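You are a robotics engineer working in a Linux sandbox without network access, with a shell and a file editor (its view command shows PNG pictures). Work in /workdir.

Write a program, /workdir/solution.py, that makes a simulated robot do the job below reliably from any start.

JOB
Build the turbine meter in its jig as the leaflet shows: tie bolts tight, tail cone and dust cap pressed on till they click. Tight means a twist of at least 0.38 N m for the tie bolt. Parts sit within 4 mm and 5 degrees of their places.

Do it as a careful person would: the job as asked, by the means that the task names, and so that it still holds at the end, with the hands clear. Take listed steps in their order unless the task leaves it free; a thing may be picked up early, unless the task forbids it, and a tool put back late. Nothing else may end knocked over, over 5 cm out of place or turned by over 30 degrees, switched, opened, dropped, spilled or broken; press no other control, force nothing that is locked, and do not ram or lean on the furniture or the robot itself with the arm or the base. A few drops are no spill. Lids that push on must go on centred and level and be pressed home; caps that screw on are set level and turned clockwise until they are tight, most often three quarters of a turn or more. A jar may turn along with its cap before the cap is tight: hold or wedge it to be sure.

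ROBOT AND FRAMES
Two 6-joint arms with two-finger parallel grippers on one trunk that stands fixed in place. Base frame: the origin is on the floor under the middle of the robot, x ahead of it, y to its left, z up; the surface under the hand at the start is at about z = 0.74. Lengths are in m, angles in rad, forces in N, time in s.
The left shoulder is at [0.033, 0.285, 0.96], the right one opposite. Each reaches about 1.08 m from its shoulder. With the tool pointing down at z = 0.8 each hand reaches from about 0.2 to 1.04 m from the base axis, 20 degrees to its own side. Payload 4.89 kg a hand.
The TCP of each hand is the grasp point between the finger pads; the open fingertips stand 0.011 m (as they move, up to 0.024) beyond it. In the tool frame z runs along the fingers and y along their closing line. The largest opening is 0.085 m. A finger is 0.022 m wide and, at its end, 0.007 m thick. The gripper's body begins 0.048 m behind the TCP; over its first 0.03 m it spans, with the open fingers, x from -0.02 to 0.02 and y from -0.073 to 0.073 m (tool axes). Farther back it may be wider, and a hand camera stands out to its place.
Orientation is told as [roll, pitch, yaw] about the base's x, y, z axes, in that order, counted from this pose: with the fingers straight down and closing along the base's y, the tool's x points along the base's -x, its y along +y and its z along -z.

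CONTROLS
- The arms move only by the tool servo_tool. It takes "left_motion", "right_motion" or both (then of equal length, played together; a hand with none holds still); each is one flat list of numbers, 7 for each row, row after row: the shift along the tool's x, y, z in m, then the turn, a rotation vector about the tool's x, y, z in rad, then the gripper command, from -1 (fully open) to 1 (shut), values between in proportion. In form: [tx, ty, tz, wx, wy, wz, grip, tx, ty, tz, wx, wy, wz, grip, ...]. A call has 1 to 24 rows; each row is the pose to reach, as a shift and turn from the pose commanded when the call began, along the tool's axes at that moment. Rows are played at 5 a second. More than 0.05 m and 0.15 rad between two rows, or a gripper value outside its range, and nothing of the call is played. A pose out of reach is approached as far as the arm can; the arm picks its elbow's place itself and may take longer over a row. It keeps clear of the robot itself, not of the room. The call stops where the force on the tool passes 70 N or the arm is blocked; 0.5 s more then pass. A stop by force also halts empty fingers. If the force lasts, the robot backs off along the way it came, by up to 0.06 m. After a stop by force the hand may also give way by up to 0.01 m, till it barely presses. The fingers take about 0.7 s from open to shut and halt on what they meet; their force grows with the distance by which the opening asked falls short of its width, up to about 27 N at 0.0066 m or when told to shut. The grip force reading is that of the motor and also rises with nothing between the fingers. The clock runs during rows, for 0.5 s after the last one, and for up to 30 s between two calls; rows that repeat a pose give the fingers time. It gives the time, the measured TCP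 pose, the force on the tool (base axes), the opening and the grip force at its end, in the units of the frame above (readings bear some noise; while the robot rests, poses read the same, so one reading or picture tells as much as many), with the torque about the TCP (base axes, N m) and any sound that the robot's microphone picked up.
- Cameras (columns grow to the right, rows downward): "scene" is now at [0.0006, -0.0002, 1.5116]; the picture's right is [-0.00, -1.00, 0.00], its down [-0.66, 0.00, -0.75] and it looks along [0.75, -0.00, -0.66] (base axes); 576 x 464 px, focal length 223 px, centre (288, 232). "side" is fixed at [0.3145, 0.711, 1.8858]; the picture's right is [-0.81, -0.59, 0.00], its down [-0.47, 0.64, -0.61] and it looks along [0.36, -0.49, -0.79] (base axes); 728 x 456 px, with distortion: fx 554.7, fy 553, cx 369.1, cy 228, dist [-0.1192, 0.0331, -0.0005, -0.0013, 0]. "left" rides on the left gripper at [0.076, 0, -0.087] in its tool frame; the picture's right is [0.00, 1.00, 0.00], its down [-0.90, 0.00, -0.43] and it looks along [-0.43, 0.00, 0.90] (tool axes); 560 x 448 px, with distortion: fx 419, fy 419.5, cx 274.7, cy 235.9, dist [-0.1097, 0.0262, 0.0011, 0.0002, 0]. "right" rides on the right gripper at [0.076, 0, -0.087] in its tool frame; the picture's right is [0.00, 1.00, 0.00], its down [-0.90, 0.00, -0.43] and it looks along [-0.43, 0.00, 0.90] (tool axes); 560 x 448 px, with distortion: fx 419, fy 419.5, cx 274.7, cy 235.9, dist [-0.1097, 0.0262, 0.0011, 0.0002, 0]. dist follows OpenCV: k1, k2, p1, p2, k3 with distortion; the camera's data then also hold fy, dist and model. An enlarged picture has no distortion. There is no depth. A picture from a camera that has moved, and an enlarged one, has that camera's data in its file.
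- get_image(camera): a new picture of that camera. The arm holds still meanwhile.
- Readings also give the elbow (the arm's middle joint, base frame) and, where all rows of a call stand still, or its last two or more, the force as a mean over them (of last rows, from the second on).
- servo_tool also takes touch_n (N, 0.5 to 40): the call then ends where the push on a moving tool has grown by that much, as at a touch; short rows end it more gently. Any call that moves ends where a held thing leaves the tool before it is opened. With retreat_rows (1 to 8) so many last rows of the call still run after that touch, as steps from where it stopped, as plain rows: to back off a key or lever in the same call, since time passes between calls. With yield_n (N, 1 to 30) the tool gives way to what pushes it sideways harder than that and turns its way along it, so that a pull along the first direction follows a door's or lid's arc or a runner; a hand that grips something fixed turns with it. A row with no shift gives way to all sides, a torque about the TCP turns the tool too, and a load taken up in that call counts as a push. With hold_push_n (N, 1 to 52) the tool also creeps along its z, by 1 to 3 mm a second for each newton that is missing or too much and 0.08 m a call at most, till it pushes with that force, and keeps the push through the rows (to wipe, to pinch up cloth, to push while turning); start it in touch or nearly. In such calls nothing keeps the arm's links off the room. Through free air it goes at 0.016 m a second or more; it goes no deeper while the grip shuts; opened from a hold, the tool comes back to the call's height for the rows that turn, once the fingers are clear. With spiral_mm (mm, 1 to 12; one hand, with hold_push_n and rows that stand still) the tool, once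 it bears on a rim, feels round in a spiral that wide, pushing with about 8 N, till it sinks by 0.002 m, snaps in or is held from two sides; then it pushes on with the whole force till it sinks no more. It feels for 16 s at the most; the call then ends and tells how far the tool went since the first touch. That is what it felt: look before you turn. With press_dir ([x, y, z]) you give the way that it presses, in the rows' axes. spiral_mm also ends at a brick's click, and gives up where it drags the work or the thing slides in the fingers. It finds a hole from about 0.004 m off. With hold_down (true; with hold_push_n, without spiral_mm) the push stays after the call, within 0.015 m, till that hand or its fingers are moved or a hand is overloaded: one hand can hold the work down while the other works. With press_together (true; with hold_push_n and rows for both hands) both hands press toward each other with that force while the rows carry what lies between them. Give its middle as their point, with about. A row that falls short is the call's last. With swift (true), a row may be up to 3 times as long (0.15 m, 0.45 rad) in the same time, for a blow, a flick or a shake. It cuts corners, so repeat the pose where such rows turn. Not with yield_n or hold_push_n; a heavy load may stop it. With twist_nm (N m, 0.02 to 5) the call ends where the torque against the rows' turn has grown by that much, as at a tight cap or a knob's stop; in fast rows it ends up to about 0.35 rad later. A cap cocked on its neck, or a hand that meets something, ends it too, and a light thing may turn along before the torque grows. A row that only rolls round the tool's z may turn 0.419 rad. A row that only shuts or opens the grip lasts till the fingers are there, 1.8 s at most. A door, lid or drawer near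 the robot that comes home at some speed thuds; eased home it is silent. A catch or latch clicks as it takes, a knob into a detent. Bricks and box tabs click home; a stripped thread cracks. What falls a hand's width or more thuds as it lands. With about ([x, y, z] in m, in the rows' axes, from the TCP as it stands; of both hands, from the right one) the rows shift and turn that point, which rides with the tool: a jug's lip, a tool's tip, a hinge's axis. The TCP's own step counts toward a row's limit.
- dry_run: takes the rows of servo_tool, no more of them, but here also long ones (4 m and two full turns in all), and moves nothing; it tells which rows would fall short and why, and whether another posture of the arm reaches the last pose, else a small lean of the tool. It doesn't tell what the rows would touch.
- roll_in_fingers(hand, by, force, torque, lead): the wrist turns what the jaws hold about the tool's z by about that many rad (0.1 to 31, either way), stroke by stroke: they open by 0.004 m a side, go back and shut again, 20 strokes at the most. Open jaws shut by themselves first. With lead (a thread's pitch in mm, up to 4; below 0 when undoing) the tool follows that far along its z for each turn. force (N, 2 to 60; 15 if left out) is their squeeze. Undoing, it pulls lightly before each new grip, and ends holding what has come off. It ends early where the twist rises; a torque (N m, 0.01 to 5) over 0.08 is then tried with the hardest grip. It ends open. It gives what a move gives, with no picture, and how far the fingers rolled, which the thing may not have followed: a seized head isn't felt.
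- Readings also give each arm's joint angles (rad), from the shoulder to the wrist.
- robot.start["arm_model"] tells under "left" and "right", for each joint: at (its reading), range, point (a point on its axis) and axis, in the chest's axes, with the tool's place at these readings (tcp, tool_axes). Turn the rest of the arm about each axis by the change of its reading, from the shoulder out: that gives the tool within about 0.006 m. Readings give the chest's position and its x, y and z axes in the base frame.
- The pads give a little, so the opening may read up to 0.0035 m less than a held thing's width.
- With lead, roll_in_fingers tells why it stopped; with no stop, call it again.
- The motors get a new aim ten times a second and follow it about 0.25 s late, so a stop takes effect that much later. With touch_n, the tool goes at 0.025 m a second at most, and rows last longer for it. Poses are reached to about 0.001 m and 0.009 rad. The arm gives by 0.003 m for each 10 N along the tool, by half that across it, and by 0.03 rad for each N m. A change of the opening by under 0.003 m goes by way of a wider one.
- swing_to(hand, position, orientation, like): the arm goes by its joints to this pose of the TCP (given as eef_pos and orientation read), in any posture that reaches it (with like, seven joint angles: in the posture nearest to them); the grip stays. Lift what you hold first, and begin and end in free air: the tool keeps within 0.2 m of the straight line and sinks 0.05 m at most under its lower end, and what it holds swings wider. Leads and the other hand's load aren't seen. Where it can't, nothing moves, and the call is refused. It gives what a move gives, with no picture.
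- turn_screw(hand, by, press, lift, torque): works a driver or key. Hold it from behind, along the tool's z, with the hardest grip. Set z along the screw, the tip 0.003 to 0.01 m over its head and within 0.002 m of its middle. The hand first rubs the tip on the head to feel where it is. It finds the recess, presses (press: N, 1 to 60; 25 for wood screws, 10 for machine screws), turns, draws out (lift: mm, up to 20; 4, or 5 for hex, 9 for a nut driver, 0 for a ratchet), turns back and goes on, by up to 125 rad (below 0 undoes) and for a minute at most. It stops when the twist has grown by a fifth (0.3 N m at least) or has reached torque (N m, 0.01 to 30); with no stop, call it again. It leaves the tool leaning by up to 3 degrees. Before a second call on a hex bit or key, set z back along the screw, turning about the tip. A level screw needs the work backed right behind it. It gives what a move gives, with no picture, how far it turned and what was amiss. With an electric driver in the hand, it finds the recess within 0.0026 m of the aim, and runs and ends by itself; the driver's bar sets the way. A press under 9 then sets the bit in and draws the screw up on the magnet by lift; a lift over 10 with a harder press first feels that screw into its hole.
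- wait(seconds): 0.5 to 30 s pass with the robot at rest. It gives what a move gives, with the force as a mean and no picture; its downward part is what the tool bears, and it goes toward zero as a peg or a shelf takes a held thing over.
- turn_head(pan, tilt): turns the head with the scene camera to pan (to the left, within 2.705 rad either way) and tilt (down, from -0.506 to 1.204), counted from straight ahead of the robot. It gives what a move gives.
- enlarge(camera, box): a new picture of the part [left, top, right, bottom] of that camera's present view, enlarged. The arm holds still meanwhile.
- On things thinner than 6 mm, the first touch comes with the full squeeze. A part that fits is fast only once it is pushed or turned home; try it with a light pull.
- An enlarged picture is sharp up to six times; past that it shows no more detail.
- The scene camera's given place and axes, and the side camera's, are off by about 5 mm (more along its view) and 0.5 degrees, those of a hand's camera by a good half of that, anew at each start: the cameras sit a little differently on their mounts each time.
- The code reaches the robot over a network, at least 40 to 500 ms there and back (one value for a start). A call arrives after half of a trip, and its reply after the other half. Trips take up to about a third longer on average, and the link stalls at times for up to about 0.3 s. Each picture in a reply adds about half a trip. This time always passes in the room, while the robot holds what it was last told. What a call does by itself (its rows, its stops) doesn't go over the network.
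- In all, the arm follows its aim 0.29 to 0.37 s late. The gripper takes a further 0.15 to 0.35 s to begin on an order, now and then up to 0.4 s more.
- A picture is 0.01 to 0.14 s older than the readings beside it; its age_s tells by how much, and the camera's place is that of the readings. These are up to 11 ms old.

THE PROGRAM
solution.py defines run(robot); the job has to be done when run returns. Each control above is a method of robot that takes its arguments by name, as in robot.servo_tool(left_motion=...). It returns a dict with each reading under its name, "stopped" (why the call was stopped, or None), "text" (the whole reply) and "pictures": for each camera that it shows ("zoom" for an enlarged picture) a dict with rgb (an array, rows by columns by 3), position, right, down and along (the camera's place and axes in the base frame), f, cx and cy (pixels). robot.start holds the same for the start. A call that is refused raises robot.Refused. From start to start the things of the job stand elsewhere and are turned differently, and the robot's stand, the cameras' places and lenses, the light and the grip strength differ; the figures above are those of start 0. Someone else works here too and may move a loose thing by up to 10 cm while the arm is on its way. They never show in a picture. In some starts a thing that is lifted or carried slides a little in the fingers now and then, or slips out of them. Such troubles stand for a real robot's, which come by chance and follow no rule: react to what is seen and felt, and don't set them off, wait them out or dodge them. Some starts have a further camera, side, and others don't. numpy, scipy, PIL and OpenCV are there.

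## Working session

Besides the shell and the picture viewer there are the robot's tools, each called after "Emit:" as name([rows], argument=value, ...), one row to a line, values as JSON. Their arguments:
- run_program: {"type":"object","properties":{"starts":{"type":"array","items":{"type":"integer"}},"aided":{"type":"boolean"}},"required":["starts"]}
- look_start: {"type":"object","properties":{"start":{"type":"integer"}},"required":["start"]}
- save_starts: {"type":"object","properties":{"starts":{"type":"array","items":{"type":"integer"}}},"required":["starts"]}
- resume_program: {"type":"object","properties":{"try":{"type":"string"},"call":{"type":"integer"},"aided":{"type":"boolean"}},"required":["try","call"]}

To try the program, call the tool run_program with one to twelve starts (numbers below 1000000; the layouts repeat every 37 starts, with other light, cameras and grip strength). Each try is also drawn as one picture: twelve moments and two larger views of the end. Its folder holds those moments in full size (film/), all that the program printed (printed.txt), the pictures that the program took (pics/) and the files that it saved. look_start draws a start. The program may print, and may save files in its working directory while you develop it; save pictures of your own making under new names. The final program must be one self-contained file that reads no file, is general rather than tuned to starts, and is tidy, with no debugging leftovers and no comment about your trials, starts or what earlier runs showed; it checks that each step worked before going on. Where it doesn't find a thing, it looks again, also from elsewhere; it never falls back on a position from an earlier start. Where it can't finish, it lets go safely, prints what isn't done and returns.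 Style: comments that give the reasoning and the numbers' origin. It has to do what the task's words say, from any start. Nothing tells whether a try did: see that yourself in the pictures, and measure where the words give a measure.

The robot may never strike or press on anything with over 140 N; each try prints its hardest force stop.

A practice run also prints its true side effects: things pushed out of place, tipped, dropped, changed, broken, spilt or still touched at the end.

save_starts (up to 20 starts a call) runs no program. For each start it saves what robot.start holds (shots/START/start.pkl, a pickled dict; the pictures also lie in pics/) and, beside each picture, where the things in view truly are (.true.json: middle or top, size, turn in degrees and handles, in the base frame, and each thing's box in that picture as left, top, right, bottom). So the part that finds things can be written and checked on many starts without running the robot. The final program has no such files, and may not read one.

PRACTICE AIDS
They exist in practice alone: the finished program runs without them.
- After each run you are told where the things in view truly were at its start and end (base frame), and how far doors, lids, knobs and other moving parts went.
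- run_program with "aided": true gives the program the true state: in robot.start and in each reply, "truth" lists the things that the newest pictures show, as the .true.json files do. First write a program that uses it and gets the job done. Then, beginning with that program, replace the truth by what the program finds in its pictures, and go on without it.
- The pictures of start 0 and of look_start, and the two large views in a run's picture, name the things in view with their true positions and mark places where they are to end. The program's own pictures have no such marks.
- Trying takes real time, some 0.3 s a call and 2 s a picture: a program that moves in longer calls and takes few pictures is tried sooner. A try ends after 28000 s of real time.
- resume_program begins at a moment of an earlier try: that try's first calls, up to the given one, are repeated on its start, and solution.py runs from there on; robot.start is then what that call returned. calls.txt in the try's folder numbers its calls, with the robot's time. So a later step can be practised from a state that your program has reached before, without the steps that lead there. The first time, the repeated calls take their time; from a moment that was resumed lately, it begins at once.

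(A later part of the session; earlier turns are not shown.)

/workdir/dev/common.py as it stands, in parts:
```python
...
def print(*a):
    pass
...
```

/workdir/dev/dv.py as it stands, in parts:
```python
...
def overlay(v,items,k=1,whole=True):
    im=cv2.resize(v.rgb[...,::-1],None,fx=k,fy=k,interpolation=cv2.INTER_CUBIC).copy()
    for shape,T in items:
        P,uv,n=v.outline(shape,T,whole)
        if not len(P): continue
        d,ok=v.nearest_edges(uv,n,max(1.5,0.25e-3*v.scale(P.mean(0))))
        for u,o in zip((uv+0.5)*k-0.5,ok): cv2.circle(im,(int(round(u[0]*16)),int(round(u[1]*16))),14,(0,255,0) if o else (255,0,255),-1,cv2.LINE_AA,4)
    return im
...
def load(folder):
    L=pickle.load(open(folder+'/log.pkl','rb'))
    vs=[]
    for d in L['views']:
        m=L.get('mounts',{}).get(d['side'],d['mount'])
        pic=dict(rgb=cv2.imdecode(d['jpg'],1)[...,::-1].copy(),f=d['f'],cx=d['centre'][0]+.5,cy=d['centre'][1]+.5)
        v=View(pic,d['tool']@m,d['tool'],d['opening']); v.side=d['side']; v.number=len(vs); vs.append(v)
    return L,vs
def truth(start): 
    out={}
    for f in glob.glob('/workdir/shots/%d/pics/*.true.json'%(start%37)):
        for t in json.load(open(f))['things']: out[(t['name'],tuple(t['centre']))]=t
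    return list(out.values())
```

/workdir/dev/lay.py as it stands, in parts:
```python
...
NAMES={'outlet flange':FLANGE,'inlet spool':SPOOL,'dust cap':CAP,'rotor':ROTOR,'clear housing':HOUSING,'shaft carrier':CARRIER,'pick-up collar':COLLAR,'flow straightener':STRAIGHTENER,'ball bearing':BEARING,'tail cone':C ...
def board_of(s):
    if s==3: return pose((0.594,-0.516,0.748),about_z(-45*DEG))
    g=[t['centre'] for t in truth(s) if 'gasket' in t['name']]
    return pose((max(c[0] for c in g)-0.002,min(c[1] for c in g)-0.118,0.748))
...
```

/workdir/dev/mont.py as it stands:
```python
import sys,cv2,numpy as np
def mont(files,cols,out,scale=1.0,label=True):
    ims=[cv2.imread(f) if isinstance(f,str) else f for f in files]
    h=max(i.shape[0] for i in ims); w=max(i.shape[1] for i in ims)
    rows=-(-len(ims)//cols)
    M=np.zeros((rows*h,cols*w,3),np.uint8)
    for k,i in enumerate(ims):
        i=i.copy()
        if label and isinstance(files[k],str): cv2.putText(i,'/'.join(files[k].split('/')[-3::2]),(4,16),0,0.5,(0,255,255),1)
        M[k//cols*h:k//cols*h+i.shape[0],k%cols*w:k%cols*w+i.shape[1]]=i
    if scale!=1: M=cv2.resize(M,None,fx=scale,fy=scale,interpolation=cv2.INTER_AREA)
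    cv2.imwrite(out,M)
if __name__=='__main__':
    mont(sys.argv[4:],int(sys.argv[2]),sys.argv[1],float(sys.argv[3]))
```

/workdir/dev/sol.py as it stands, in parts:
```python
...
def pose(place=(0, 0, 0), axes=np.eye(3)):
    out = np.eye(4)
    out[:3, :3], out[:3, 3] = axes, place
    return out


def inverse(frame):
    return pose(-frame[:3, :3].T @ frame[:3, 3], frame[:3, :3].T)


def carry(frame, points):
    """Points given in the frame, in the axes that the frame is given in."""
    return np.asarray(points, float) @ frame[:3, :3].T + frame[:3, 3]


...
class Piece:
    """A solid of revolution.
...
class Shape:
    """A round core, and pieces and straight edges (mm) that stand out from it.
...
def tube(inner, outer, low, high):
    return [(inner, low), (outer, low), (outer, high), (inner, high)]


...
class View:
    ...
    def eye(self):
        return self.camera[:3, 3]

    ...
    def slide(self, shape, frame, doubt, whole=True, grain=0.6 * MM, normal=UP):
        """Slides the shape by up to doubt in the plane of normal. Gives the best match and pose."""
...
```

```bash
cd /workdir; head -20 runs/023_start28/notes.txt | cut -c1-200; echo; sed -n 1,16p runs/023_start32/notes.txt | cut -c1-200; sed -n 36,50p runs/023_start32/notes.txt | cut -c1-220; sed -n 98,116p runs/023_start32/notes.txt | cut -c1-220; sed -n 155,165p runs/023_start32/notes.txt | cut -c1-220
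```

```text
    0 STEP find the jig
    6 jig 0.77
   46 calibrated [0.87 0.78 0.84 0.82 0.81 0.79 0.75 0.73] (784.9 -95.0 747.9 l0.0 y-0)
   46 STEP find the parts
   61 survey outlet flange 0.49 (944.7 242.4 747.9 l0.0 y-18)
   61 survey inlet spool 0.65 (872.3 66.2 747.9 l0.0 y-0)
   61 survey dust cap 0.74 (769.5 -357.2 747.9 l0.0 y-0)
   61 survey rotor 0.65 (735.2 -518.2 739.9 l0.0 y-0)
   61 survey clear housing 0.45 (661.7 -220.4 747.9 l0.0 y-0)
   61 survey shaft carrier 0.57 (679.6 200.1 747.9 l0.0 y-0)
   61 survey pick-up collar 0.49 (668.7 -436.6 747.9 l0.0 y-171)
   61 survey flow straightener 0.43 (647.7 -103.5 745.2 l19.7 y-0)
   61 survey bearing 0.49 (909.5 -140.8 747.9 l0.0 y-0)
   61 survey bearing 0.43 (950.3 -315.4 747.9 l0.0 y-0)
   61 survey tail cone 0.68 (871.2 -308.8 747.9 l0.0 y-0)
   61 STEP fit the gasket
   61 plan gasket right 64.00 [0.13 0.09] (705.1 23.2 777.3 l0.0 y30) (784.9 -95.0 782.0 l0.0 y15)
   83 locate gasket 0.98 (705.0 22.9 757.2 l0.0 y-0) 0.00 #17
   88 down [-0.20 -0.46 0.20] None
   90 grip 50.00 [1.00 0.50 -0.80] 43.10

    0 STEP find the jig
    9 jig 0.75
   25 calibrated [0.84 0.81 0.75 0.80] (885.0 -94.9 748.3 l0.0 y-0)
   25 STEP find the parts
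   36 survey outlet flange 0.58 (1002.4 225.1 748.3 l0.0 y-48)
   36 survey inlet spool 0.62 (817.3 302.2 740.3 l0.0 y-0)
   36 survey dust cap 0.72 (932.2 -258.6 748.3 l0.0 y-0)
   36 survey rotor 0.58 (1044.1 -132.8 748.3 l0.0 y-0)
   36 survey clear housing 0.58 (819.3 -393.8 748.3 l0.0 y-0)
   36 survey shaft carrier 0.56 (739.1 199.3 745.6 l12.3 y-0)
   36 survey pick-up collar 0.47 (803.7 -115.3 748.3 l0.0 y180)
   36 survey flow straightener 0.46 (952.5 104.7 748.3 l0.0 y-0)
   36 survey bearing 0.56 (720.8 -106.3 740.3 l0.0 y-0)
   36 survey bearing 0.55 (869.8 187.0 748.3 l0.0 y-0)
   36 survey tail cone 0.73 (759.4 -250.1 748.3 l0.0 y-0)
   36 STEP fit the gasket
  115 check inlet spool 0.91 [-0.82 -0.69 -0.11] 0.08 0.00 #19
  115 STEP fit the flow straightener
  115 plan flow straightener right 45.60 [0.01 0.12] (945.3 100.6 790.9 l32.0 y30) (876.6 -97.6 818.9 l32.0 y15)
  119 locate flow straightener 0.86 (951.8 105.2 747.7 l0.0 y-0) 0.00 #20
  124 down [-0.39 -0.63 -0.75] None
  126 grip 0.20 [0.60 1.20 -0.70] 20.90
  130 TROUBLE the fingers didn't get the flow straightener
  139 examine flow straightener 0.12 (976.0 84.3 767.1 l81.0 y133) (951.8 105.2 747.7 l0.0 y-0) #21
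  139 examine2 flow straightener #22
  149 survey flow straightener 0.47 (949.0 44.1 748.3 l0.0 y-0)
  149 plan flow straightener right 45.60 [0.01 0.18] (944.6 41.6 791.8 l24.0 y30) (879.7 -96.7 819.8 l24.0 y15)
  155 locate flow straightener 0.87 (949.1 44.4 747.7 l0.0 y-0) 0.00 #31
  161 down [0.25 0.34 -0.58] None
  163 grip 31.70 [0.40 -0.50 1.10] 26.10
  167 hold flow straightener 0.67 [-0.85 0.15 0.40] [-0.05 0.01 0.54] #32
  332 check bearing 0.95 [-0.52 0.82 0.39] 0.44 0.00 #48
  332 STEP fit the tail cone
  332 plan tail cone right 30.00 [0.11 -0.05] (759.4 -250.1 775.0 l0.0 y-0) (883.8 -95.2 883.0 l0.0 y15)
  336 locate tail cone 0.91 (761.9 -250.7 751.6 l25.1 y0) 0.00 #49
  336 plan tail cone right 30.00 [0.08 -0.05] (750.6 -251.7 775.9 l25.1 y-0) (883.8 -95.2 883.0 l0.0 y15)
  339 locate tail cone 0.99 (758.9 -251.0 748.3 l0.0 y-0) 0.00 #50
  339 plan tail cone right 30.00 [0.11 -0.05] (758.9 -251.0 775.0 l0.0 y-0) (883.8 -95.2 883.0 l0.0 y15)
  342 locate tail cone 0.87 (761.8 -250.3 751.6 l24.8 y1) 0.00 #51
  342 plan tail cone right 30.00 [0.09 -0.05] (750.6 -251.4 775.9 l24.8 y-0) (883.8 -95.2 883.0 l0.0 y15)
  346 locate tail cone 0.99 (759.0 -250.9 748.3 l0.0 y-0) 0.00 #52
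  346 TROUBLE the looks at the tail cone don't agree
  355 examine tail cone 0.82 (759.1 -250.9 748.4 l1.0 y-8) (759.0 -250.9 748.3 l0.0 y-0) #53
  355 examine2 tail cone #54
  355 plan tail cone right 30.00 [0.11 0.07] (759.5 -251.0 775.2 l1.0 y7) (883.8 -95.2 883.0 l0.0 y15)
  362 locate tail cone 0.94 (758.9 -251.0 748.4 l0.5 y-8) 0.00 #55
  367 down [0.21 0.48 -0.86] None
  368 grip 16.10 [-0.10 -0.20 -0.30] 26.20
  373 hold tail cone 0.85 [-0.53 0.09 -0.15] [0.13 0.23 -0.02] #56
  379 aim [-0.05 -0.42 0.57] None
  529 check gasket 0.97 [-0.21 0.70 -0.31] 0.11 0.00 #69
  529 STEP fit the outlet flange
  529 TROUBLE no grasp suits the outlet flange
  529 TROUBLE the outlet flange seems out of reach, and needs a closer look
  539 examine outlet flange 0.68 (1001.9 224.7 748.2 l0.2 y-48) (1002.4 225.1 748.3 l0.0 y-48) #70
  539 examine2 outlet flange #71
  552 examine outlet flange 0.73 (1001.9 225.1 748.2 l0.1 y-48) (1001.9 224.7 748.2 l0.2 y-48) #72
  552 examine2 outlet flange #73
  552 TROUBLE no grasp suits the outlet flange
  552 FAILED the outlet flange lies where no hand can take it p |     self.fit(part, self.board @ pose((*place, height * MM), about_z(yaw)), drop * MM) |     ~~~~~~~~^^^^^^^^^^^^^^^^^^^^^^^^^^^^^^^^^^^^^^^^^^^^^^^^^^^^^^
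```

```bash
cd /workdir; ls runs/023_start35 runs/023_start35/film | head -40; sed -n 1,16p runs/023_start35/notes.txt | cut -c1-200; tail -30 runs/023_start35/notes.txt | cut -c1-200
```

```text
runs/023_start35:
calls.txt
film
film.png
log.pkl
notes.txt
pics
printed.txt
solution.py

runs/023_start35/film:
00_0s.png
01_25s.png
02_41s.png
03_84s.png
04_109s.png
05_142s.png
06_172s.png
07_221s.png
08_284s.png
09_359s.png
10_425s.png
11_520s.png
    0 STEP find the jig
    7 jig 0.57
   51 calibrated [0.67 0.68 0.66 0.64 0.77 0.73 0.68 0.74] (785.0 -44.9 748.0 l0.0 y0)
   51 STEP find the parts
   68 survey outlet flange 0.58 (899.3 314.0 748.0 l0.0 y6)
   68 survey inlet spool 0.64 (729.0 380.0 740.0 l0.0 y0)
   68 survey dust cap 0.76 (889.7 -107.2 748.0 l0.0 y0)
   68 survey rotor 0.72 (687.6 -83.6 748.0 l0.0 y0)
   68 survey clear housing 0.57 (768.6 -269.7 748.0 l0.0 y0)
   68 survey shaft carrier 0.52 (667.4 -2.6 748.0 l0.0 y0)
   68 survey pick-up collar 0.59 (809.9 -484.1 740.0 l0.0 y159)
   68 survey flow straightener 0.26 (883.6 149.4 748.0 l0.0 y0)
   68 survey bearing 0.51 (782.1 -196.0 748.0 l0.0 y0)
   68 survey bearing 0.45 (755.1 -333.3 748.0 l0.0 y0)
   68 survey tail cone 0.67 (892.6 148.1 748.0 l0.0 y0)
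   68 STEP fit the gasket
  293 examine2 flow straightener #51
  306 examine flow straightener 0.26 (763.9 -258.0 795.5 l43.7 y31) (770.3 -273.8 748.2 l0.0 y0) #52
  306 examine2 flow straightener #53
  319 examine flow straightener 0.39 (776.3 -279.9 790.5 l32.1 y-149) (763.9 -258.0 795.5 l43.7 y31) #54
  319 examine2 flow straightener #55
  331 examine flow straightener 0.20 (775.7 -279.8 790.3 l31.3 y-149) (776.3 -279.9 790.5 l32.1 y-149) #56
  331 examine2 flow straightener #57
  348 examine flow straightener 0.20 (948.5 291.8 759.8 l87.0 y97) (937.4 297.9 748.2 l0.0 y0) #58
  348 examine2 flow straightener #59
  365 examine flow straightener 0.07 (1008.2 -233.3 751.7 l89.9 y-16) (983.3 -243.1 748.2 l0.0 y0) #60
  365 examine2 flow straightener #61
  379 survey flow straightener 0.14 (1001.1 145.1 740.0 l0.0 y0)
  392 examine flow straightener 0.20 (937.1 292.8 764.4 l16.5 y-121) (939.6 296.2 748.2 l0.0 y0) #70
  392 examine2 flow straightener #71
  409 examine flow straightener 0.06 (817.1 -61.5 758.4 l13.2 y1) (815.9 -65.4 748.2 l0.0 y0) #72
  409 examine2 flow straightener #73
  425 examine flow straightener 0.24 (768.5 -283.1 795.7 l43.4 y174) (770.6 -263.8 748.2 l0.0 y0) #74
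  425 examine2 flow straightener #75
  439 examine flow straightener 0.02 (819.8 -21.0 749.8 l9.0 y0) (817.0 -24.9 748.2 l0.0 y0) #76
  439 examine2 flow straightener #77
  455 survey flow straightener 0.12 (929.2 227.2 748.0 l0.0 y0)
  469 examine flow straightener 0.17 (842.9 307.4 765.8 l53.1 y82) (852.3 325.6 748.2 l0.0 y0) #86
  469 examine2 flow straightener #87
  484 examine flow straightener 0.11 (668.1 -391.7 751.1 l3.7 y0) (664.3 -393.4 748.2 l0.0 y0) #88
  484 examine2 flow straightener #89
  499 examine flow straightener 0.04 (664.8 303.1 748.1 l6.8 y-0) (663.0 303.0 748.2 l0.0 y0) #90
  499 examine2 flow straightener #91
  514 examine flow straightener 0.01 (786.9 -242.5 760.8 l89.8 y-52) (751.2 -237.4 748.2 l0.0 y0) #92
  514 examine2 flow straightener #93
  514 FAILED the flow straightener can't be found EP", what); step() |                         ~~~~^^ |   File "solution.py", line 2320, in stack_up |     self.fit(part, self.board @ pose((*place, hei
```

Emit:
save_starts(starts=[24,25,26,27,28,29,30,31,32,33,34,35])

```text
shots/24: start.pkl, pics/000_scene.true.json, pics/000_right.true.json, pics/000_left.true.json, pics/000_side.true.json
shots/25: start.pkl, pics/000_scene.true.json, pics/000_right.true.json, pics/000_left.true.json, pics/000_side.true.json
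shots/26: start.pkl, pics/000_scene.true.json, pics/000_right.true.json, pics/000_left.true.json, pics/000_side.true.json
shots/27: start.pkl, pics/000_scene.true.json, pics/000_right.true.json, pics/000_left.true.json, pics/000_side.true.json
shots/28: start.pkl, pics/000_scene.true.json, pics/000_right.true.json, pics/000_left.true.json, pics/000_side.true.json
shots/29: start.pkl, pics/000_scene.true.json, pics/000_right.true.json, pics/000_left.true.json, pics/000_side.true.json
shots/30: start.pkl, pics/000_scene.true.json, pics/000_right.true.json, pics/000_left.true.json, pics/000_side.true.json
shots/31: start.pkl, pics/000_scene.true.json, pics/000_right.true.json, pics/000_left.true.json, pics/000_side.true.json
shots/32: start.pkl, pics/000_scene.true.json, pics/000_right.true.json, pics/000_left.true.json, pics/000_side.true.json
shots/33: start.pkl, pics/000_scene.true.json, pics/000_right.true.json, pics/000_left.true.json, pics/000_side.true.json
shots/34: start.pkl, pics/000_scene.true.json, pics/000_right.true.json, pics/000_left.true.json, pics/000_side.true.json
shots/35: start.pkl, pics/000_scene.true.json, pics/000_right.true.json, pics/000_left.true.json, pics/000_side.true.json
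```

```bash
cd /workdir/dev; export OMP_NUM_THREADS=1 OPENBLAS_NUM_THREADS=1; cat lay.py | head -30; python3 - <<'E'
from dv import *
from lay import board_of,NAMES
for t in truth(35): print(t['name'],t['centre'],t.get('size'),t.get('turn'),[k for k in t if k not in('name','centre','size','turn')])
im=cv2.imread('/workdir/shots/35/pics/000_side.png'); im2=cv2.imread('/workdir/shots/35/pics/000_scene.png')
a=cv2.resize(im,None,fx=1.6,fy=1.6,interpolation=cv2.INTER_CUBIC); b=cv2.resize(im2[140:300,170:400],None,fx=5,fy=5,interpolation=cv2.INTER_CUBIC)
cv2.imwrite('/workdir/pics/m.png',np.vstack([a[:,:1150],b[:,:1150]]))
E
```

```text
from dv import *
NAMES={'outlet flange':FLANGE,'inlet spool':SPOOL,'dust cap':CAP,'rotor':ROTOR,'clear housing':HOUSING,'shaft carrier':CARRIER,'pick-up collar':COLLAR,'flow straightener':STRAIGHTENER,'ball bearing':BEARING,'tail cone':CONE}
def board_of(s):
    if s==3: return pose((0.594,-0.516,0.748),about_z(-45*DEG))
    g=[t['centre'] for t in truth(s) if 'gasket' in t['name']]
    return pose((max(c[0] for c in g)-0.002,min(c[1] for c in g)-0.118,0.748))
if __name__=='__main__':
    from collections import defaultdict
    D=defaultdict(list); gaps=[]; fx=[]
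    fixed=np.vstack([carry(pose(p),s.cloud) for s,P in ((PEG,PEGS),(SLEEVE,SLEEVES),(RAIL,RAILS)) for p in P]+[carry(KEY_PLACE,KEY.cloud),BASE.cloud]+[carry(pose(p),GASKET.cloud) for p in PEGS])
    for s in range(24):
        B=board_of(s); T=[t for t in truth(s) if t['name'] in NAMES]
        print(s,B[:2,3],len(T),[(t['name'],t['tilt']) for t in T if t['tilt']>25],end=' ')
        C=[carry(inverse(B),t['centre']) for t in T]
        for t,c in zip(T,C):
            D[t['name']].append(c); r=NAMES[t['name']].radius
            fx.append((round((np.hypot(*(fixed-c)[:,:2].T).min()-r)*1000),t['name'][-7:],s))
            gaps.append((round(min(np.hypot(*(c-d)[:2])-r-NAMES[u['name']].radius for u,d in zip(T,C) if u is not t)*1000),t['name'][-7:],s))
        print()
    for k,v in D.items(): print(k,len(v),np.min(v,0)[:2]*1000,np.max(v,0)[:2]*1000)
    print(sorted(fx)[:25]); print(sorted(gaps)[:20])
    print({t['name'] for s in range(24) for t in truth(s)})
green gasket [0.705, 0.155, 0.759] [0.05, 0.05, 0.004] None ['yaw', 'tilt', 'foot_top_z', 'box']
green gasket [0.705, 0.073, 0.759] [0.05, 0.05, 0.004] None ['yaw', 'tilt', 'foot_top_z', 'box']
green gasket [0.787, 0.155, 0.759] [0.05, 0.05, 0.004] None ['yaw', 'tilt', 'foot_top_z', 'box']
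green gasket [0.787, 0.073, 0.759] [0.05, 0.05, 0.004] None ['yaw', 'tilt', 'foot_top_z', 'box']
inlet spool [0.729, 0.38, 0.76] [0.05, 0.05, 0.04] None ['yaw', 'tilt', 'foot_top_z', 'box']
flow straightener [1.032, 0.209, 0.755] [0.032, 0.032, 0.03] None ['yaw', 'tilt', 'foot_top_z', 'box']
shaft carrier [0.667, -0.002, 0.78] [0.05, 0.05, 0.064] None ['yaw', 'tilt', 'foot_top_z', 'box']
ball bearing [0.782, -0.196, 0.752] [0.016, 0.016, 0.008] None ['yaw', 'tilt', 'foot_top_z']
ball bearing [0.755, -0.333, 0.752] [0.016, 0.016, 0.008] None ['yaw', 'tilt', 'foot_top_z']
rotor [0.687, -0.083, 0.755] [0.03, 0.03, 0.014] None ['yaw', 'tilt', 'foot_top_z']
clear housing [0.769, -0.27, 0.778] [0.058, 0.058, 0.06] None ['yaw', 'tilt', 'foot_top_z']
pick-up collar [0.799, -0.481, 0.747] [0.059, 0.08, 0.014] None ['yaw', 'tilt', 'foot_top_z']
outlet flange [0.895, 0.304, 0.766] [0.096, 0.087, 0.036] None ['yaw', 'tilt', 'foot_top_z', 'box']
tail cone [0.892, 0.148, 0.757] [0.016, 0.016, 0.018] None ['yaw', 'tilt', 'foot_top_z', 'box']
tie bolt [0.835, -0.28, 0.817] [0.013, 0.013, 0.138] None ['yaw', 'tilt', 'foot_top_z']
tie bolt [0.835, -0.325, 0.817] [0.013, 0.013, 0.138] None ['yaw', 'tilt', 'foot_top_z']
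```

View /workdir/pics/m.png

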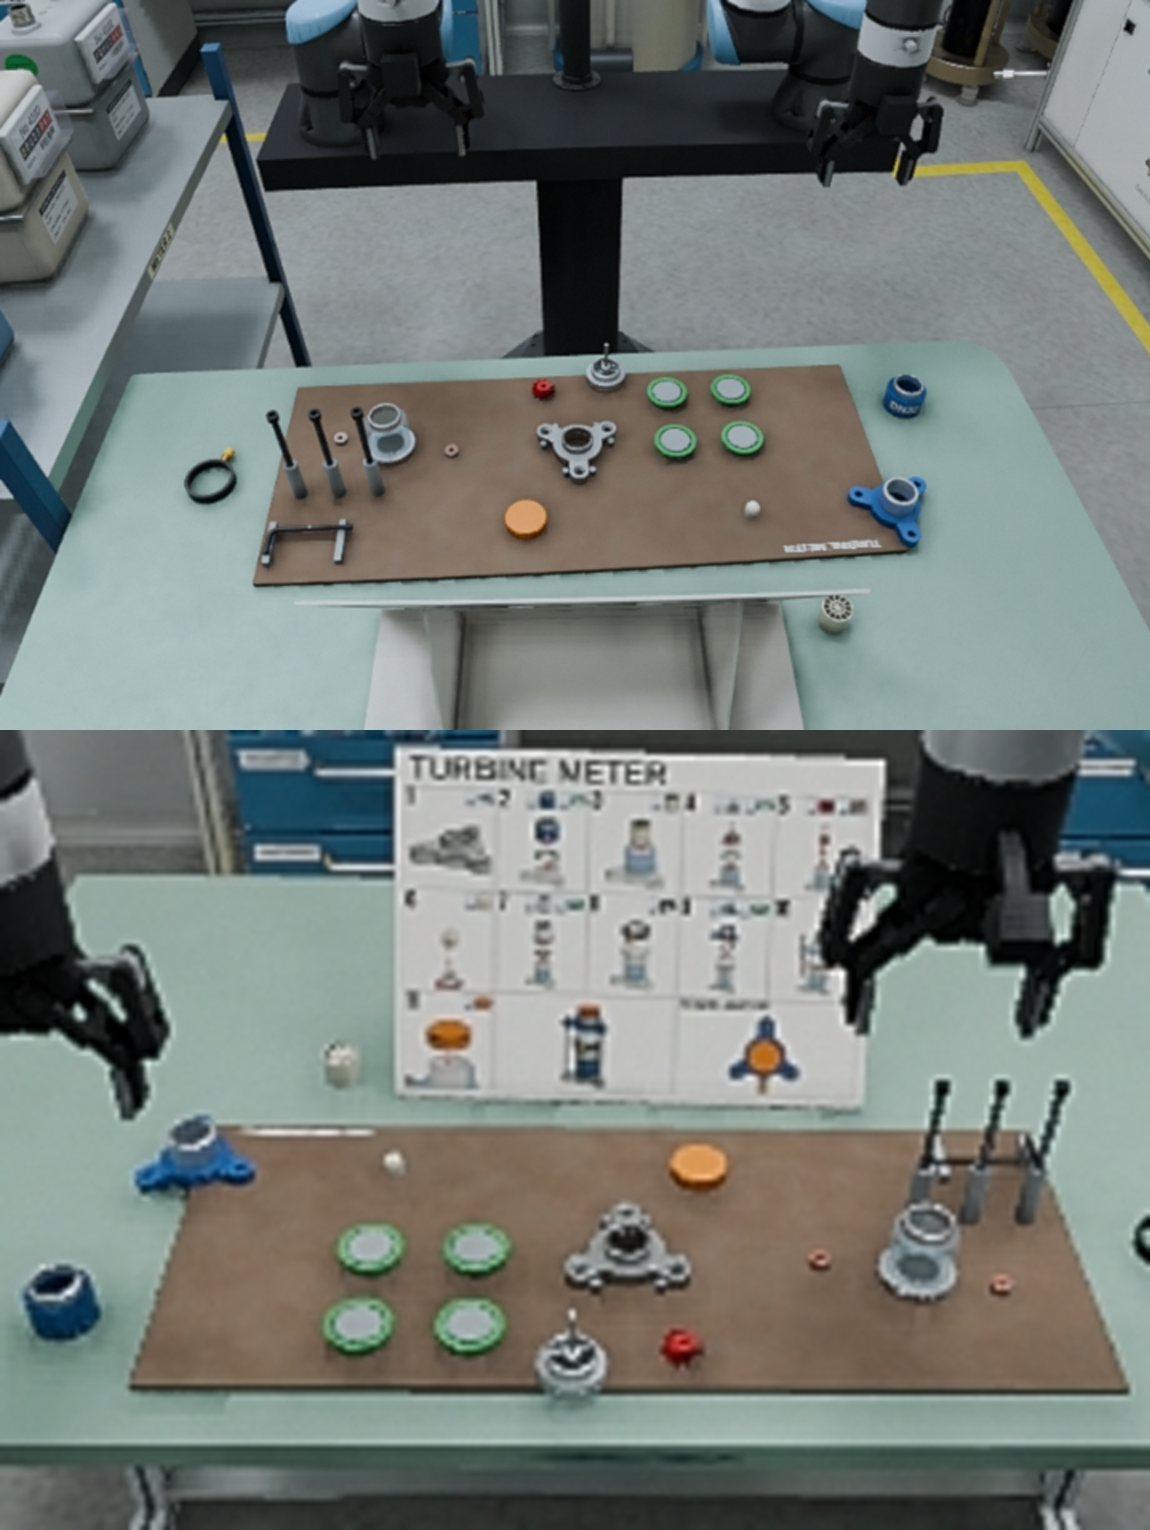

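```bash
cd /workdir/dev; export OMP_NUM_THREADS=1 OPENBLAS_NUM_THREADS=1; ls; ls ../shots; python3 - <<'E'
from dv import *
from lay import board_of,NAMES
out=[]
for s in range(36):
    B=board_of(s)
    for t in truth(s):
        if t['name'] in NAMES:
            c=carry(inverse(B),t['centre']); d=min(np.hypot(t['centre'][0]-.033,t['centre'][1]-y) for y in(-.285,.285))
            out.append((round(c[0]*1000),round(c[1]*1000),t['name'][-7:],s,round(t['centre'][0]*1000),round(t['centre'][1]*1000),round(d*1000)))
    print(s,B[:2,3]*1000,end='; ')
print()
print(sorted(out)[-16:]); print(sorted(out)[:6]); print(sorted(out,key=lambda o:o[1])[:5]); print(sorted(out,key=lambda o:-o[1])[:5]); print(sorted(out,key=lambda o:-o[4])[:8]);print(sorted(out,key=lambda o:-o[6])[:8])
print({t['name'] for s in range(36) for t in truth(s)})
E
```

```text
blob.py
build.sh
c_.py
cal1.py
cal2.py
cap1.py
cap2.py
cap3.py
col.py
col2.py
common.py
dv.py
ev.py
fake.py
fake2.py
fake3.py
fake4.py
fake5.py
fake6.py
fix0.pkl
g1.py
geo.py
geo2.py
geo3.py
hand.py
heard.py
jig1.py
jig2.py
k1.py
k2.py
k3.py
lay.py
layout0.pkl
layout1.pkl
layout10.pkl
layout11.pkl
layout2.pkl
layout3.pkl
layout4.pkl
layout5.pkl
layout6.pkl
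layout7.pkl
layout8.pkl
layout9.pkl
lib0.py
links.py
log.py
mk9.py
mont.py
mv.py
orth.py
q1.py
r1.py
r2.py
r3.py
r4.py
reg.py
reg2.py
rnd.py
rnd2.py
rnd3.py
rnd4.py
rnd5.py
rnd6.py
rnd7.py
s1.py
s2.py
slips.py
sol.py
src_015
src_016
src_017
src_018
src_020
src_v1
stick.py
t1.py
t2.py
t3.py
t4.py
t5.py
t6.py
t7.py
t8.py
t9.py
tip1.py
tip2.py
u1.py
u2.py
u3.py
u4.py
u5.py
u6.py
u7.py
u8.py
u9.py
v0.py
0
1
10
11
12
13
14
15
16
17
18
19
2
20
21
22
23
24
25
26
27
28
29
3
30
31
32
33
34
35
4
5
6
7
8
9
0 [785. -45.]; 1 [835.   5.]; 2 [835. -95.]; 3 [ 594. -516.]; 4 [835.   5.]; 5 [835.   5.]; 6 [785. -45.]; 7 [785. -45.]; 8 [835.   5.]; 9 [835.   5.]; 10 [785. -95.]; 11 [ 785. -145.]; 12 [785.   5.]; 13 [785. -95.]; 14 [835.   5.]; 15 [885. -95.]; 16 [785. -45.]; 17 [ 835. -145.]; 18 [785. -45.]; 19 [785. -45.]; 20 [ 835. -145.]; 21 [835.   5.]; 22 [ 785. -145.]; 23 [785. -45.]; 24 [835. -45.]; 25 [ 835. -145.]; 26 [835. -45.]; 27 [785. -45.]; 28 [785. -95.]; 29 [785.   5.]; 30 [785. -45.]; 31 [ 835. -145.]; 32 [885. -95.]; 33 [835. -95.]; 34 [835. -95.]; 35 [785. -45.]; 
[(161, -137, 'rotor', 0, 946, -182, 919), (161, 238, 'ghtener', 16, 946, 193, 918), (162, 338, ' flange', 0, 947, 293, 914), (164, -220, 'bearing', 28, 949, -315, 916), (165, 162, 'il cone', 9, 1000, 167, 974), (165, 313, ' flange', 22, 950, 168, 924), (168, 105, 'bearing', 14, 1003, 110, 986), (169, 335, ' flange', 28, 954, 240, 922), (175, 94, 'bearing', 23, 960, 49, 957), (175, 278, ' flange', 33, 1010, 183, 982), (178, 275, 'bearing', 8, 1013, 280, 980), (178, 318, ' flange', 10, 963, 223, 932), (184, 159, 'bearing', 27, 969, 114, 951), (190, 394, 'carrier', 16, 975, 349, 944), (193, 312, ' flange', 20, 1028, 167, 1002), (247, 254, 'ghtener', 35, 1032, 209, 1002)]
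[(-164, -12, 'bearing', 32, 721, -107, 711), (-164, 86, 'bearing', 7, 621, 41, 637), (-163, -170, 'rotor', 22, 622, -315, 590), (-163, 20, 'bearing', 18, 622, -25, 644), (-163, 58, 'bearing', 16, 622, 13, 649), (-162, 178, 'bearing', 9, 673, 183, 648)]
[(4, -441, 'housing', 3, 285, -830, 600), (-34, -438, ' collar', 17, 801, -583, 824), (14, -436, ' collar', 35, 799, -481, 791), (110, -435, ' collar', 7, 895, -480, 884), (80, -430, ' collar', 33, 915, -525, 914)]
[(-73, 452, 't spool', 20, 762, 307, 729), (-63, 449, 'carrier', 21, 772, 454, 758), (7, 444, ' flange', 4, 842, 449, 825), (-42, 433, 'carrier', 0, 743, 388, 717), (-69, 431, 't spool', 19, 716, 386, 690)]
[(158, -38, 'rotor', 32, 1043, -133, 1021), (247, 254, 'ghtener', 35, 1032, 209, 1002), (145, 38, 'rotor', 15, 1030, -57, 1023), (193, 312, ' flange', 20, 1028, 167, 1002), (178, 275, 'bearing', 8, 1013, 280, 980), (175, 278, ' flange', 33, 1010, 183, 982), (122, -137, 'bearing', 15, 1007, -232, 975), (168, 105, 'bearing', 14, 1003, 110, 986)]
[(145, 38, 'rotor', 15, 1030, -57, 1023), (158, -38, 'rotor', 32, 1043, -133, 1021), (193, 312, ' flange', 20, 1028, 167, 1002), (247, 254, 'ghtener', 35, 1032, 209, 1002), (155, -42, 'ghtener', 4, 990, -37, 989), (168, 105, 'bearing', 14, 1003, 110, 986), (148, 121, 'ghtener', 33, 983, 26, 985), (175, 278, ' flange', 33, 1010, 183, 982)]
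{'shaft carrier', 'ball bearing', 'flow straightener', 'rotor', 'clear housing', 'green gasket', 'tail cone', 'inlet spool', 'tie bolt', 'outlet flange', 'pick-up collar'}
```

```bash
cd /workdir/dev; export OMP_NUM_THREADS=1 OPENBLAS_NUM_THREADS=1; python3 - <<'E'
from dv import *
L,vs=load('/workdir/runs/023_start35')
mont([v.rgb[...,::-1] for v in vs[9:17]]+[cv2.imread('/workdir/shots/35/pics/000_%s.png'%k) for k in ('left','right')],4,'/workdir/pics/m.png',0.7)
E
```

```text
(no output)
```

View /workdir/pics/m.png

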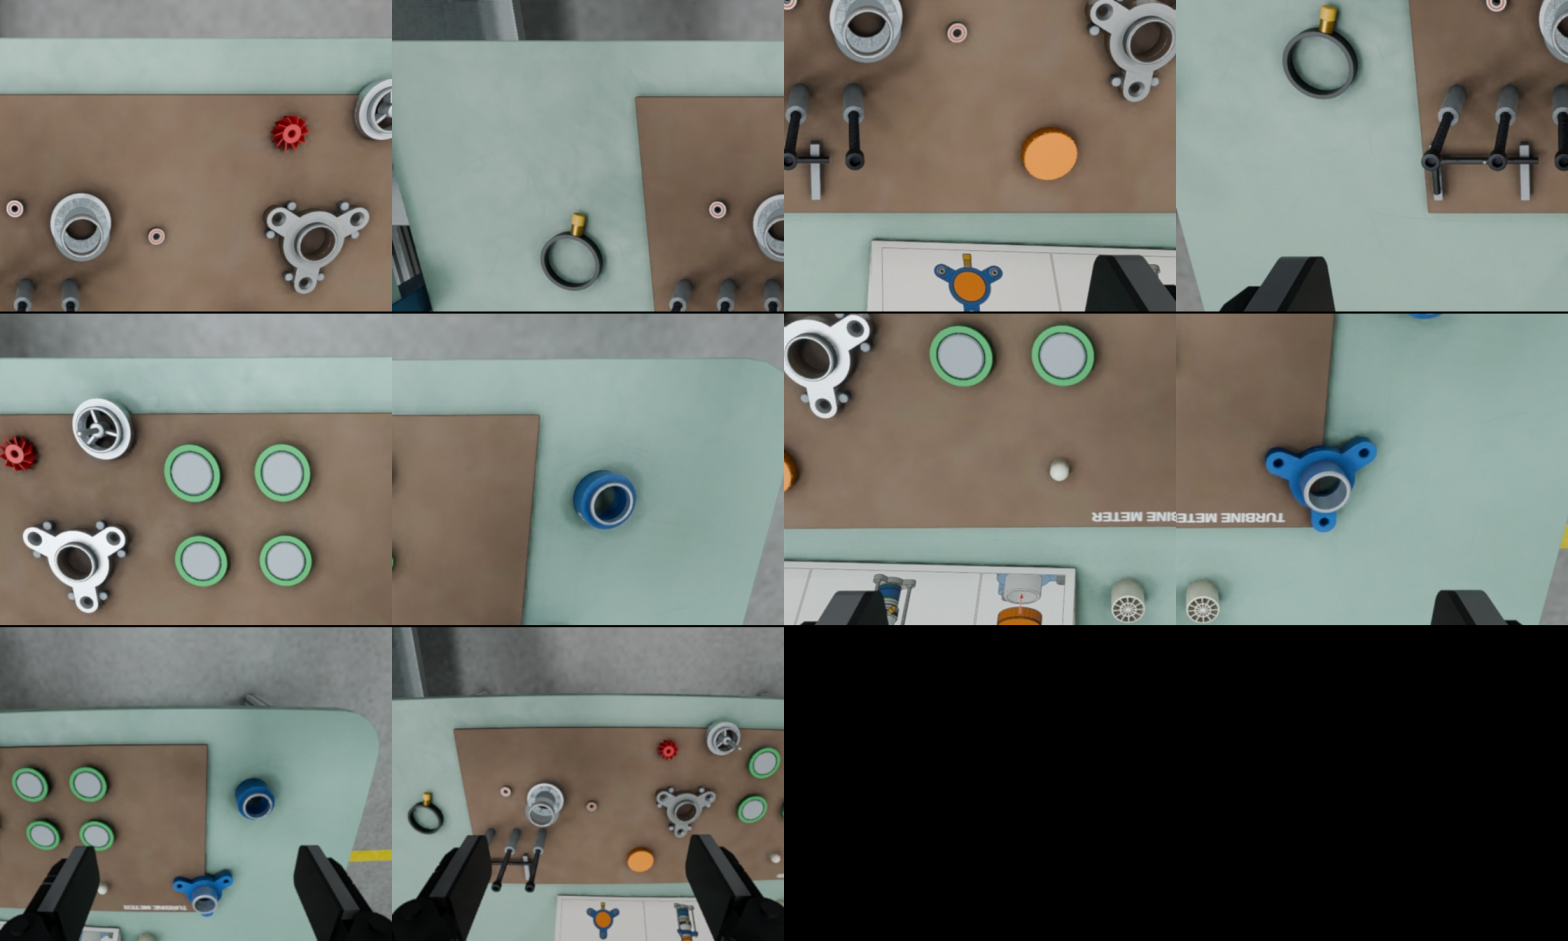

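```bash
cd /workdir/dev; export OMP_NUM_THREADS=1 OPENBLAS_NUM_THREADS=1; ls ../runs | tr '\n' ' '; cat > lf.py <<'E'
from dv import *
def corner(side):
    return Shape([], lines=[((0,0,0),(0,-60*side,0)),((0,0,0),(20,0,56))], hull=[Piece(tube(0,1,0,1),[])])
C={s:corner(s) for s in (-1,1)}
ims=[]
for f in sorted(glob.glob('/workdir/runs/02[03]_*')+glob.glob('/workdir/runs/019_*')):
    try: L,vs=load(f)
    except Exception as e: print(f,'no',e); continue
    B=L['board']; V=[v for v in vs[:17] if v.eye[2]>1.2][:8]
    if len(V)<8: continue
    out=[]
    for s,v in ((-1,V[2]),(1,V[6])):
        m,T=v.slide(C[s],B@pose((0.215,0.21*s,-0.008)),0.05)
        out.append((m,(inverse(B)@T)[:2,3]*1000)); ims.append(overlay(v,[(C[s],T)])[250:])
    print(f[-11:],['%.2f'%o[0] for o in out],out[0][1],out[1][1],'%.1f'%np.linalg.norm(out[0][1]-out[1][1]))
mont(ims,6,'/workdir/pics/m.png',0.5)
E
python3 lf.py
```

```text
002_start0 003_start0 004_start0 005_start0 006_start0 007_start0 007_start37 008_start0 008_start1 008_start10 008_start11 008_start2 008_start3 008_start4 008_start5 008_start6 008_start7 008_start8 008_start9 009_start0 009_start3 009_start8 010_start0 011_start0 011_start10 011_start3 012_start10 012_start3 013_start10 014_start0 014_start1 014_start10 014_start3 015_start0 015_start1 015_start10 015_start11 015_start2 015_start3 015_start4 015_start5 015_start7 015_start9 016_start0 016_start1 016_start10 016_start11 016_start2 016_start3 016_start4 016_start5 016_start6 016_start7 016_start8 016_start9 017_start0 017_start1 017_start10 017_start11 017_start2 017_start3 017_start4 017_start5 017_start6 017_start7 017_start8 017_start9 018_start12 018_start13 018_start14 018_start15 018_start16 018_start17 018_start18 018_start19 018_start20 018_start21 018_start22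 018_start23 020_start13 020_start14 020_start15 020_start17 020_start19 020_start21 020_start23 020_start37 020_start38 020_start40 020_start45 020_start59 021_start38 022_start38 023_start24 023_start25 023_start26 023_start27 023_start28 023_start29 023_start30 023_start31 023_start32 023_start33 023_start34 023_start35 /workdir/runs/020_start13 no [Errno 2] No such file or directory: '/workdir/runs/020_start13/log.pkl'
020_start14 ['0.48', '0.46'] [ 213.39 -205.3 ] [174.22 196.79] 404.0
/workdir/runs/020_start15 no [Errno 2] No such file or directory: '/workdir/runs/020_start15/log.pkl'
/workdir/runs/020_start17 no [Errno 2] No such file or directory: '/workdir/runs/020_start17/log.pkl'
/workdir/runs/020_start19 no [Errno 2] No such file or directory: '/workdir/runs/020_start19/log.pkl'
020_start21 ['0.42', '0.47'] [ 174.98 -220.24] [173.34 208.22] 428.5
/workdir/runs/020_start23 no [Errno 2] No such file or directory: '/workdir/runs/020_start23/log.pkl'
/workdir/runs/020_start38 no [Errno 2] No such file or directory: '/workdir/runs/020_start38/log.pkl'
/workdir/runs/020_start40 no [Errno 2] No such file or directory: '/workdir/runs/020_start40/log.pkl'
/workdir/runs/020_start45 no [Errno 2] No such file or directory: '/workdir/runs/020_start45/log.pkl'
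/workdir/runs/020_start59 no [Errno 2] No such file or directory: '/workdir/runs/020_start59/log.pkl'
023_start24 ['0.37', '0.54'] [ 174.17 -220.05] [173.86 218.02] 438.1
023_start25 ['0.45', '0.47'] [ 174.97 -235.18] [173.8  199.83] 435.0
023_start26 ['0.54', '0.63'] [ 202.35 -246.45] [224.61 164.82] 411.9
023_start27 ['0.47', '0.46'] [ 173.39 -212.32] [174.18 239.69] 452.0
023_start28 ['0.46', '0.57'] [ 175.24 -169.07] [226.35 242.6 ] 414.8
023_start29 ['0.44', '0.43'] [ 174.33 -188.25] [174.3  200.94] 389.2
023_start30 ['0.61', '0.73'] [ 202.36 -165.89] [201.48 254.14] 420.0
023_start31 ['0.76', '0.76'] [ 215.68 -229.  ] [214.28 191.03] 420.0
023_start32 ['0.44', '0.55'] [ 251.25 -196.85] [176.03 218.91] 422.5
023_start33 ['0.73', '0.74'] [ 215.19 -259.46] [213.2  161.79] 421.2
023_start34 ['0.68', '0.69'] [ 222.95 -235.05] [199.  184.1] 419.8
023_start35 ['0.64', '0.78'] [ 205.43 -206.17] [216.57 203.18] 409.5
```

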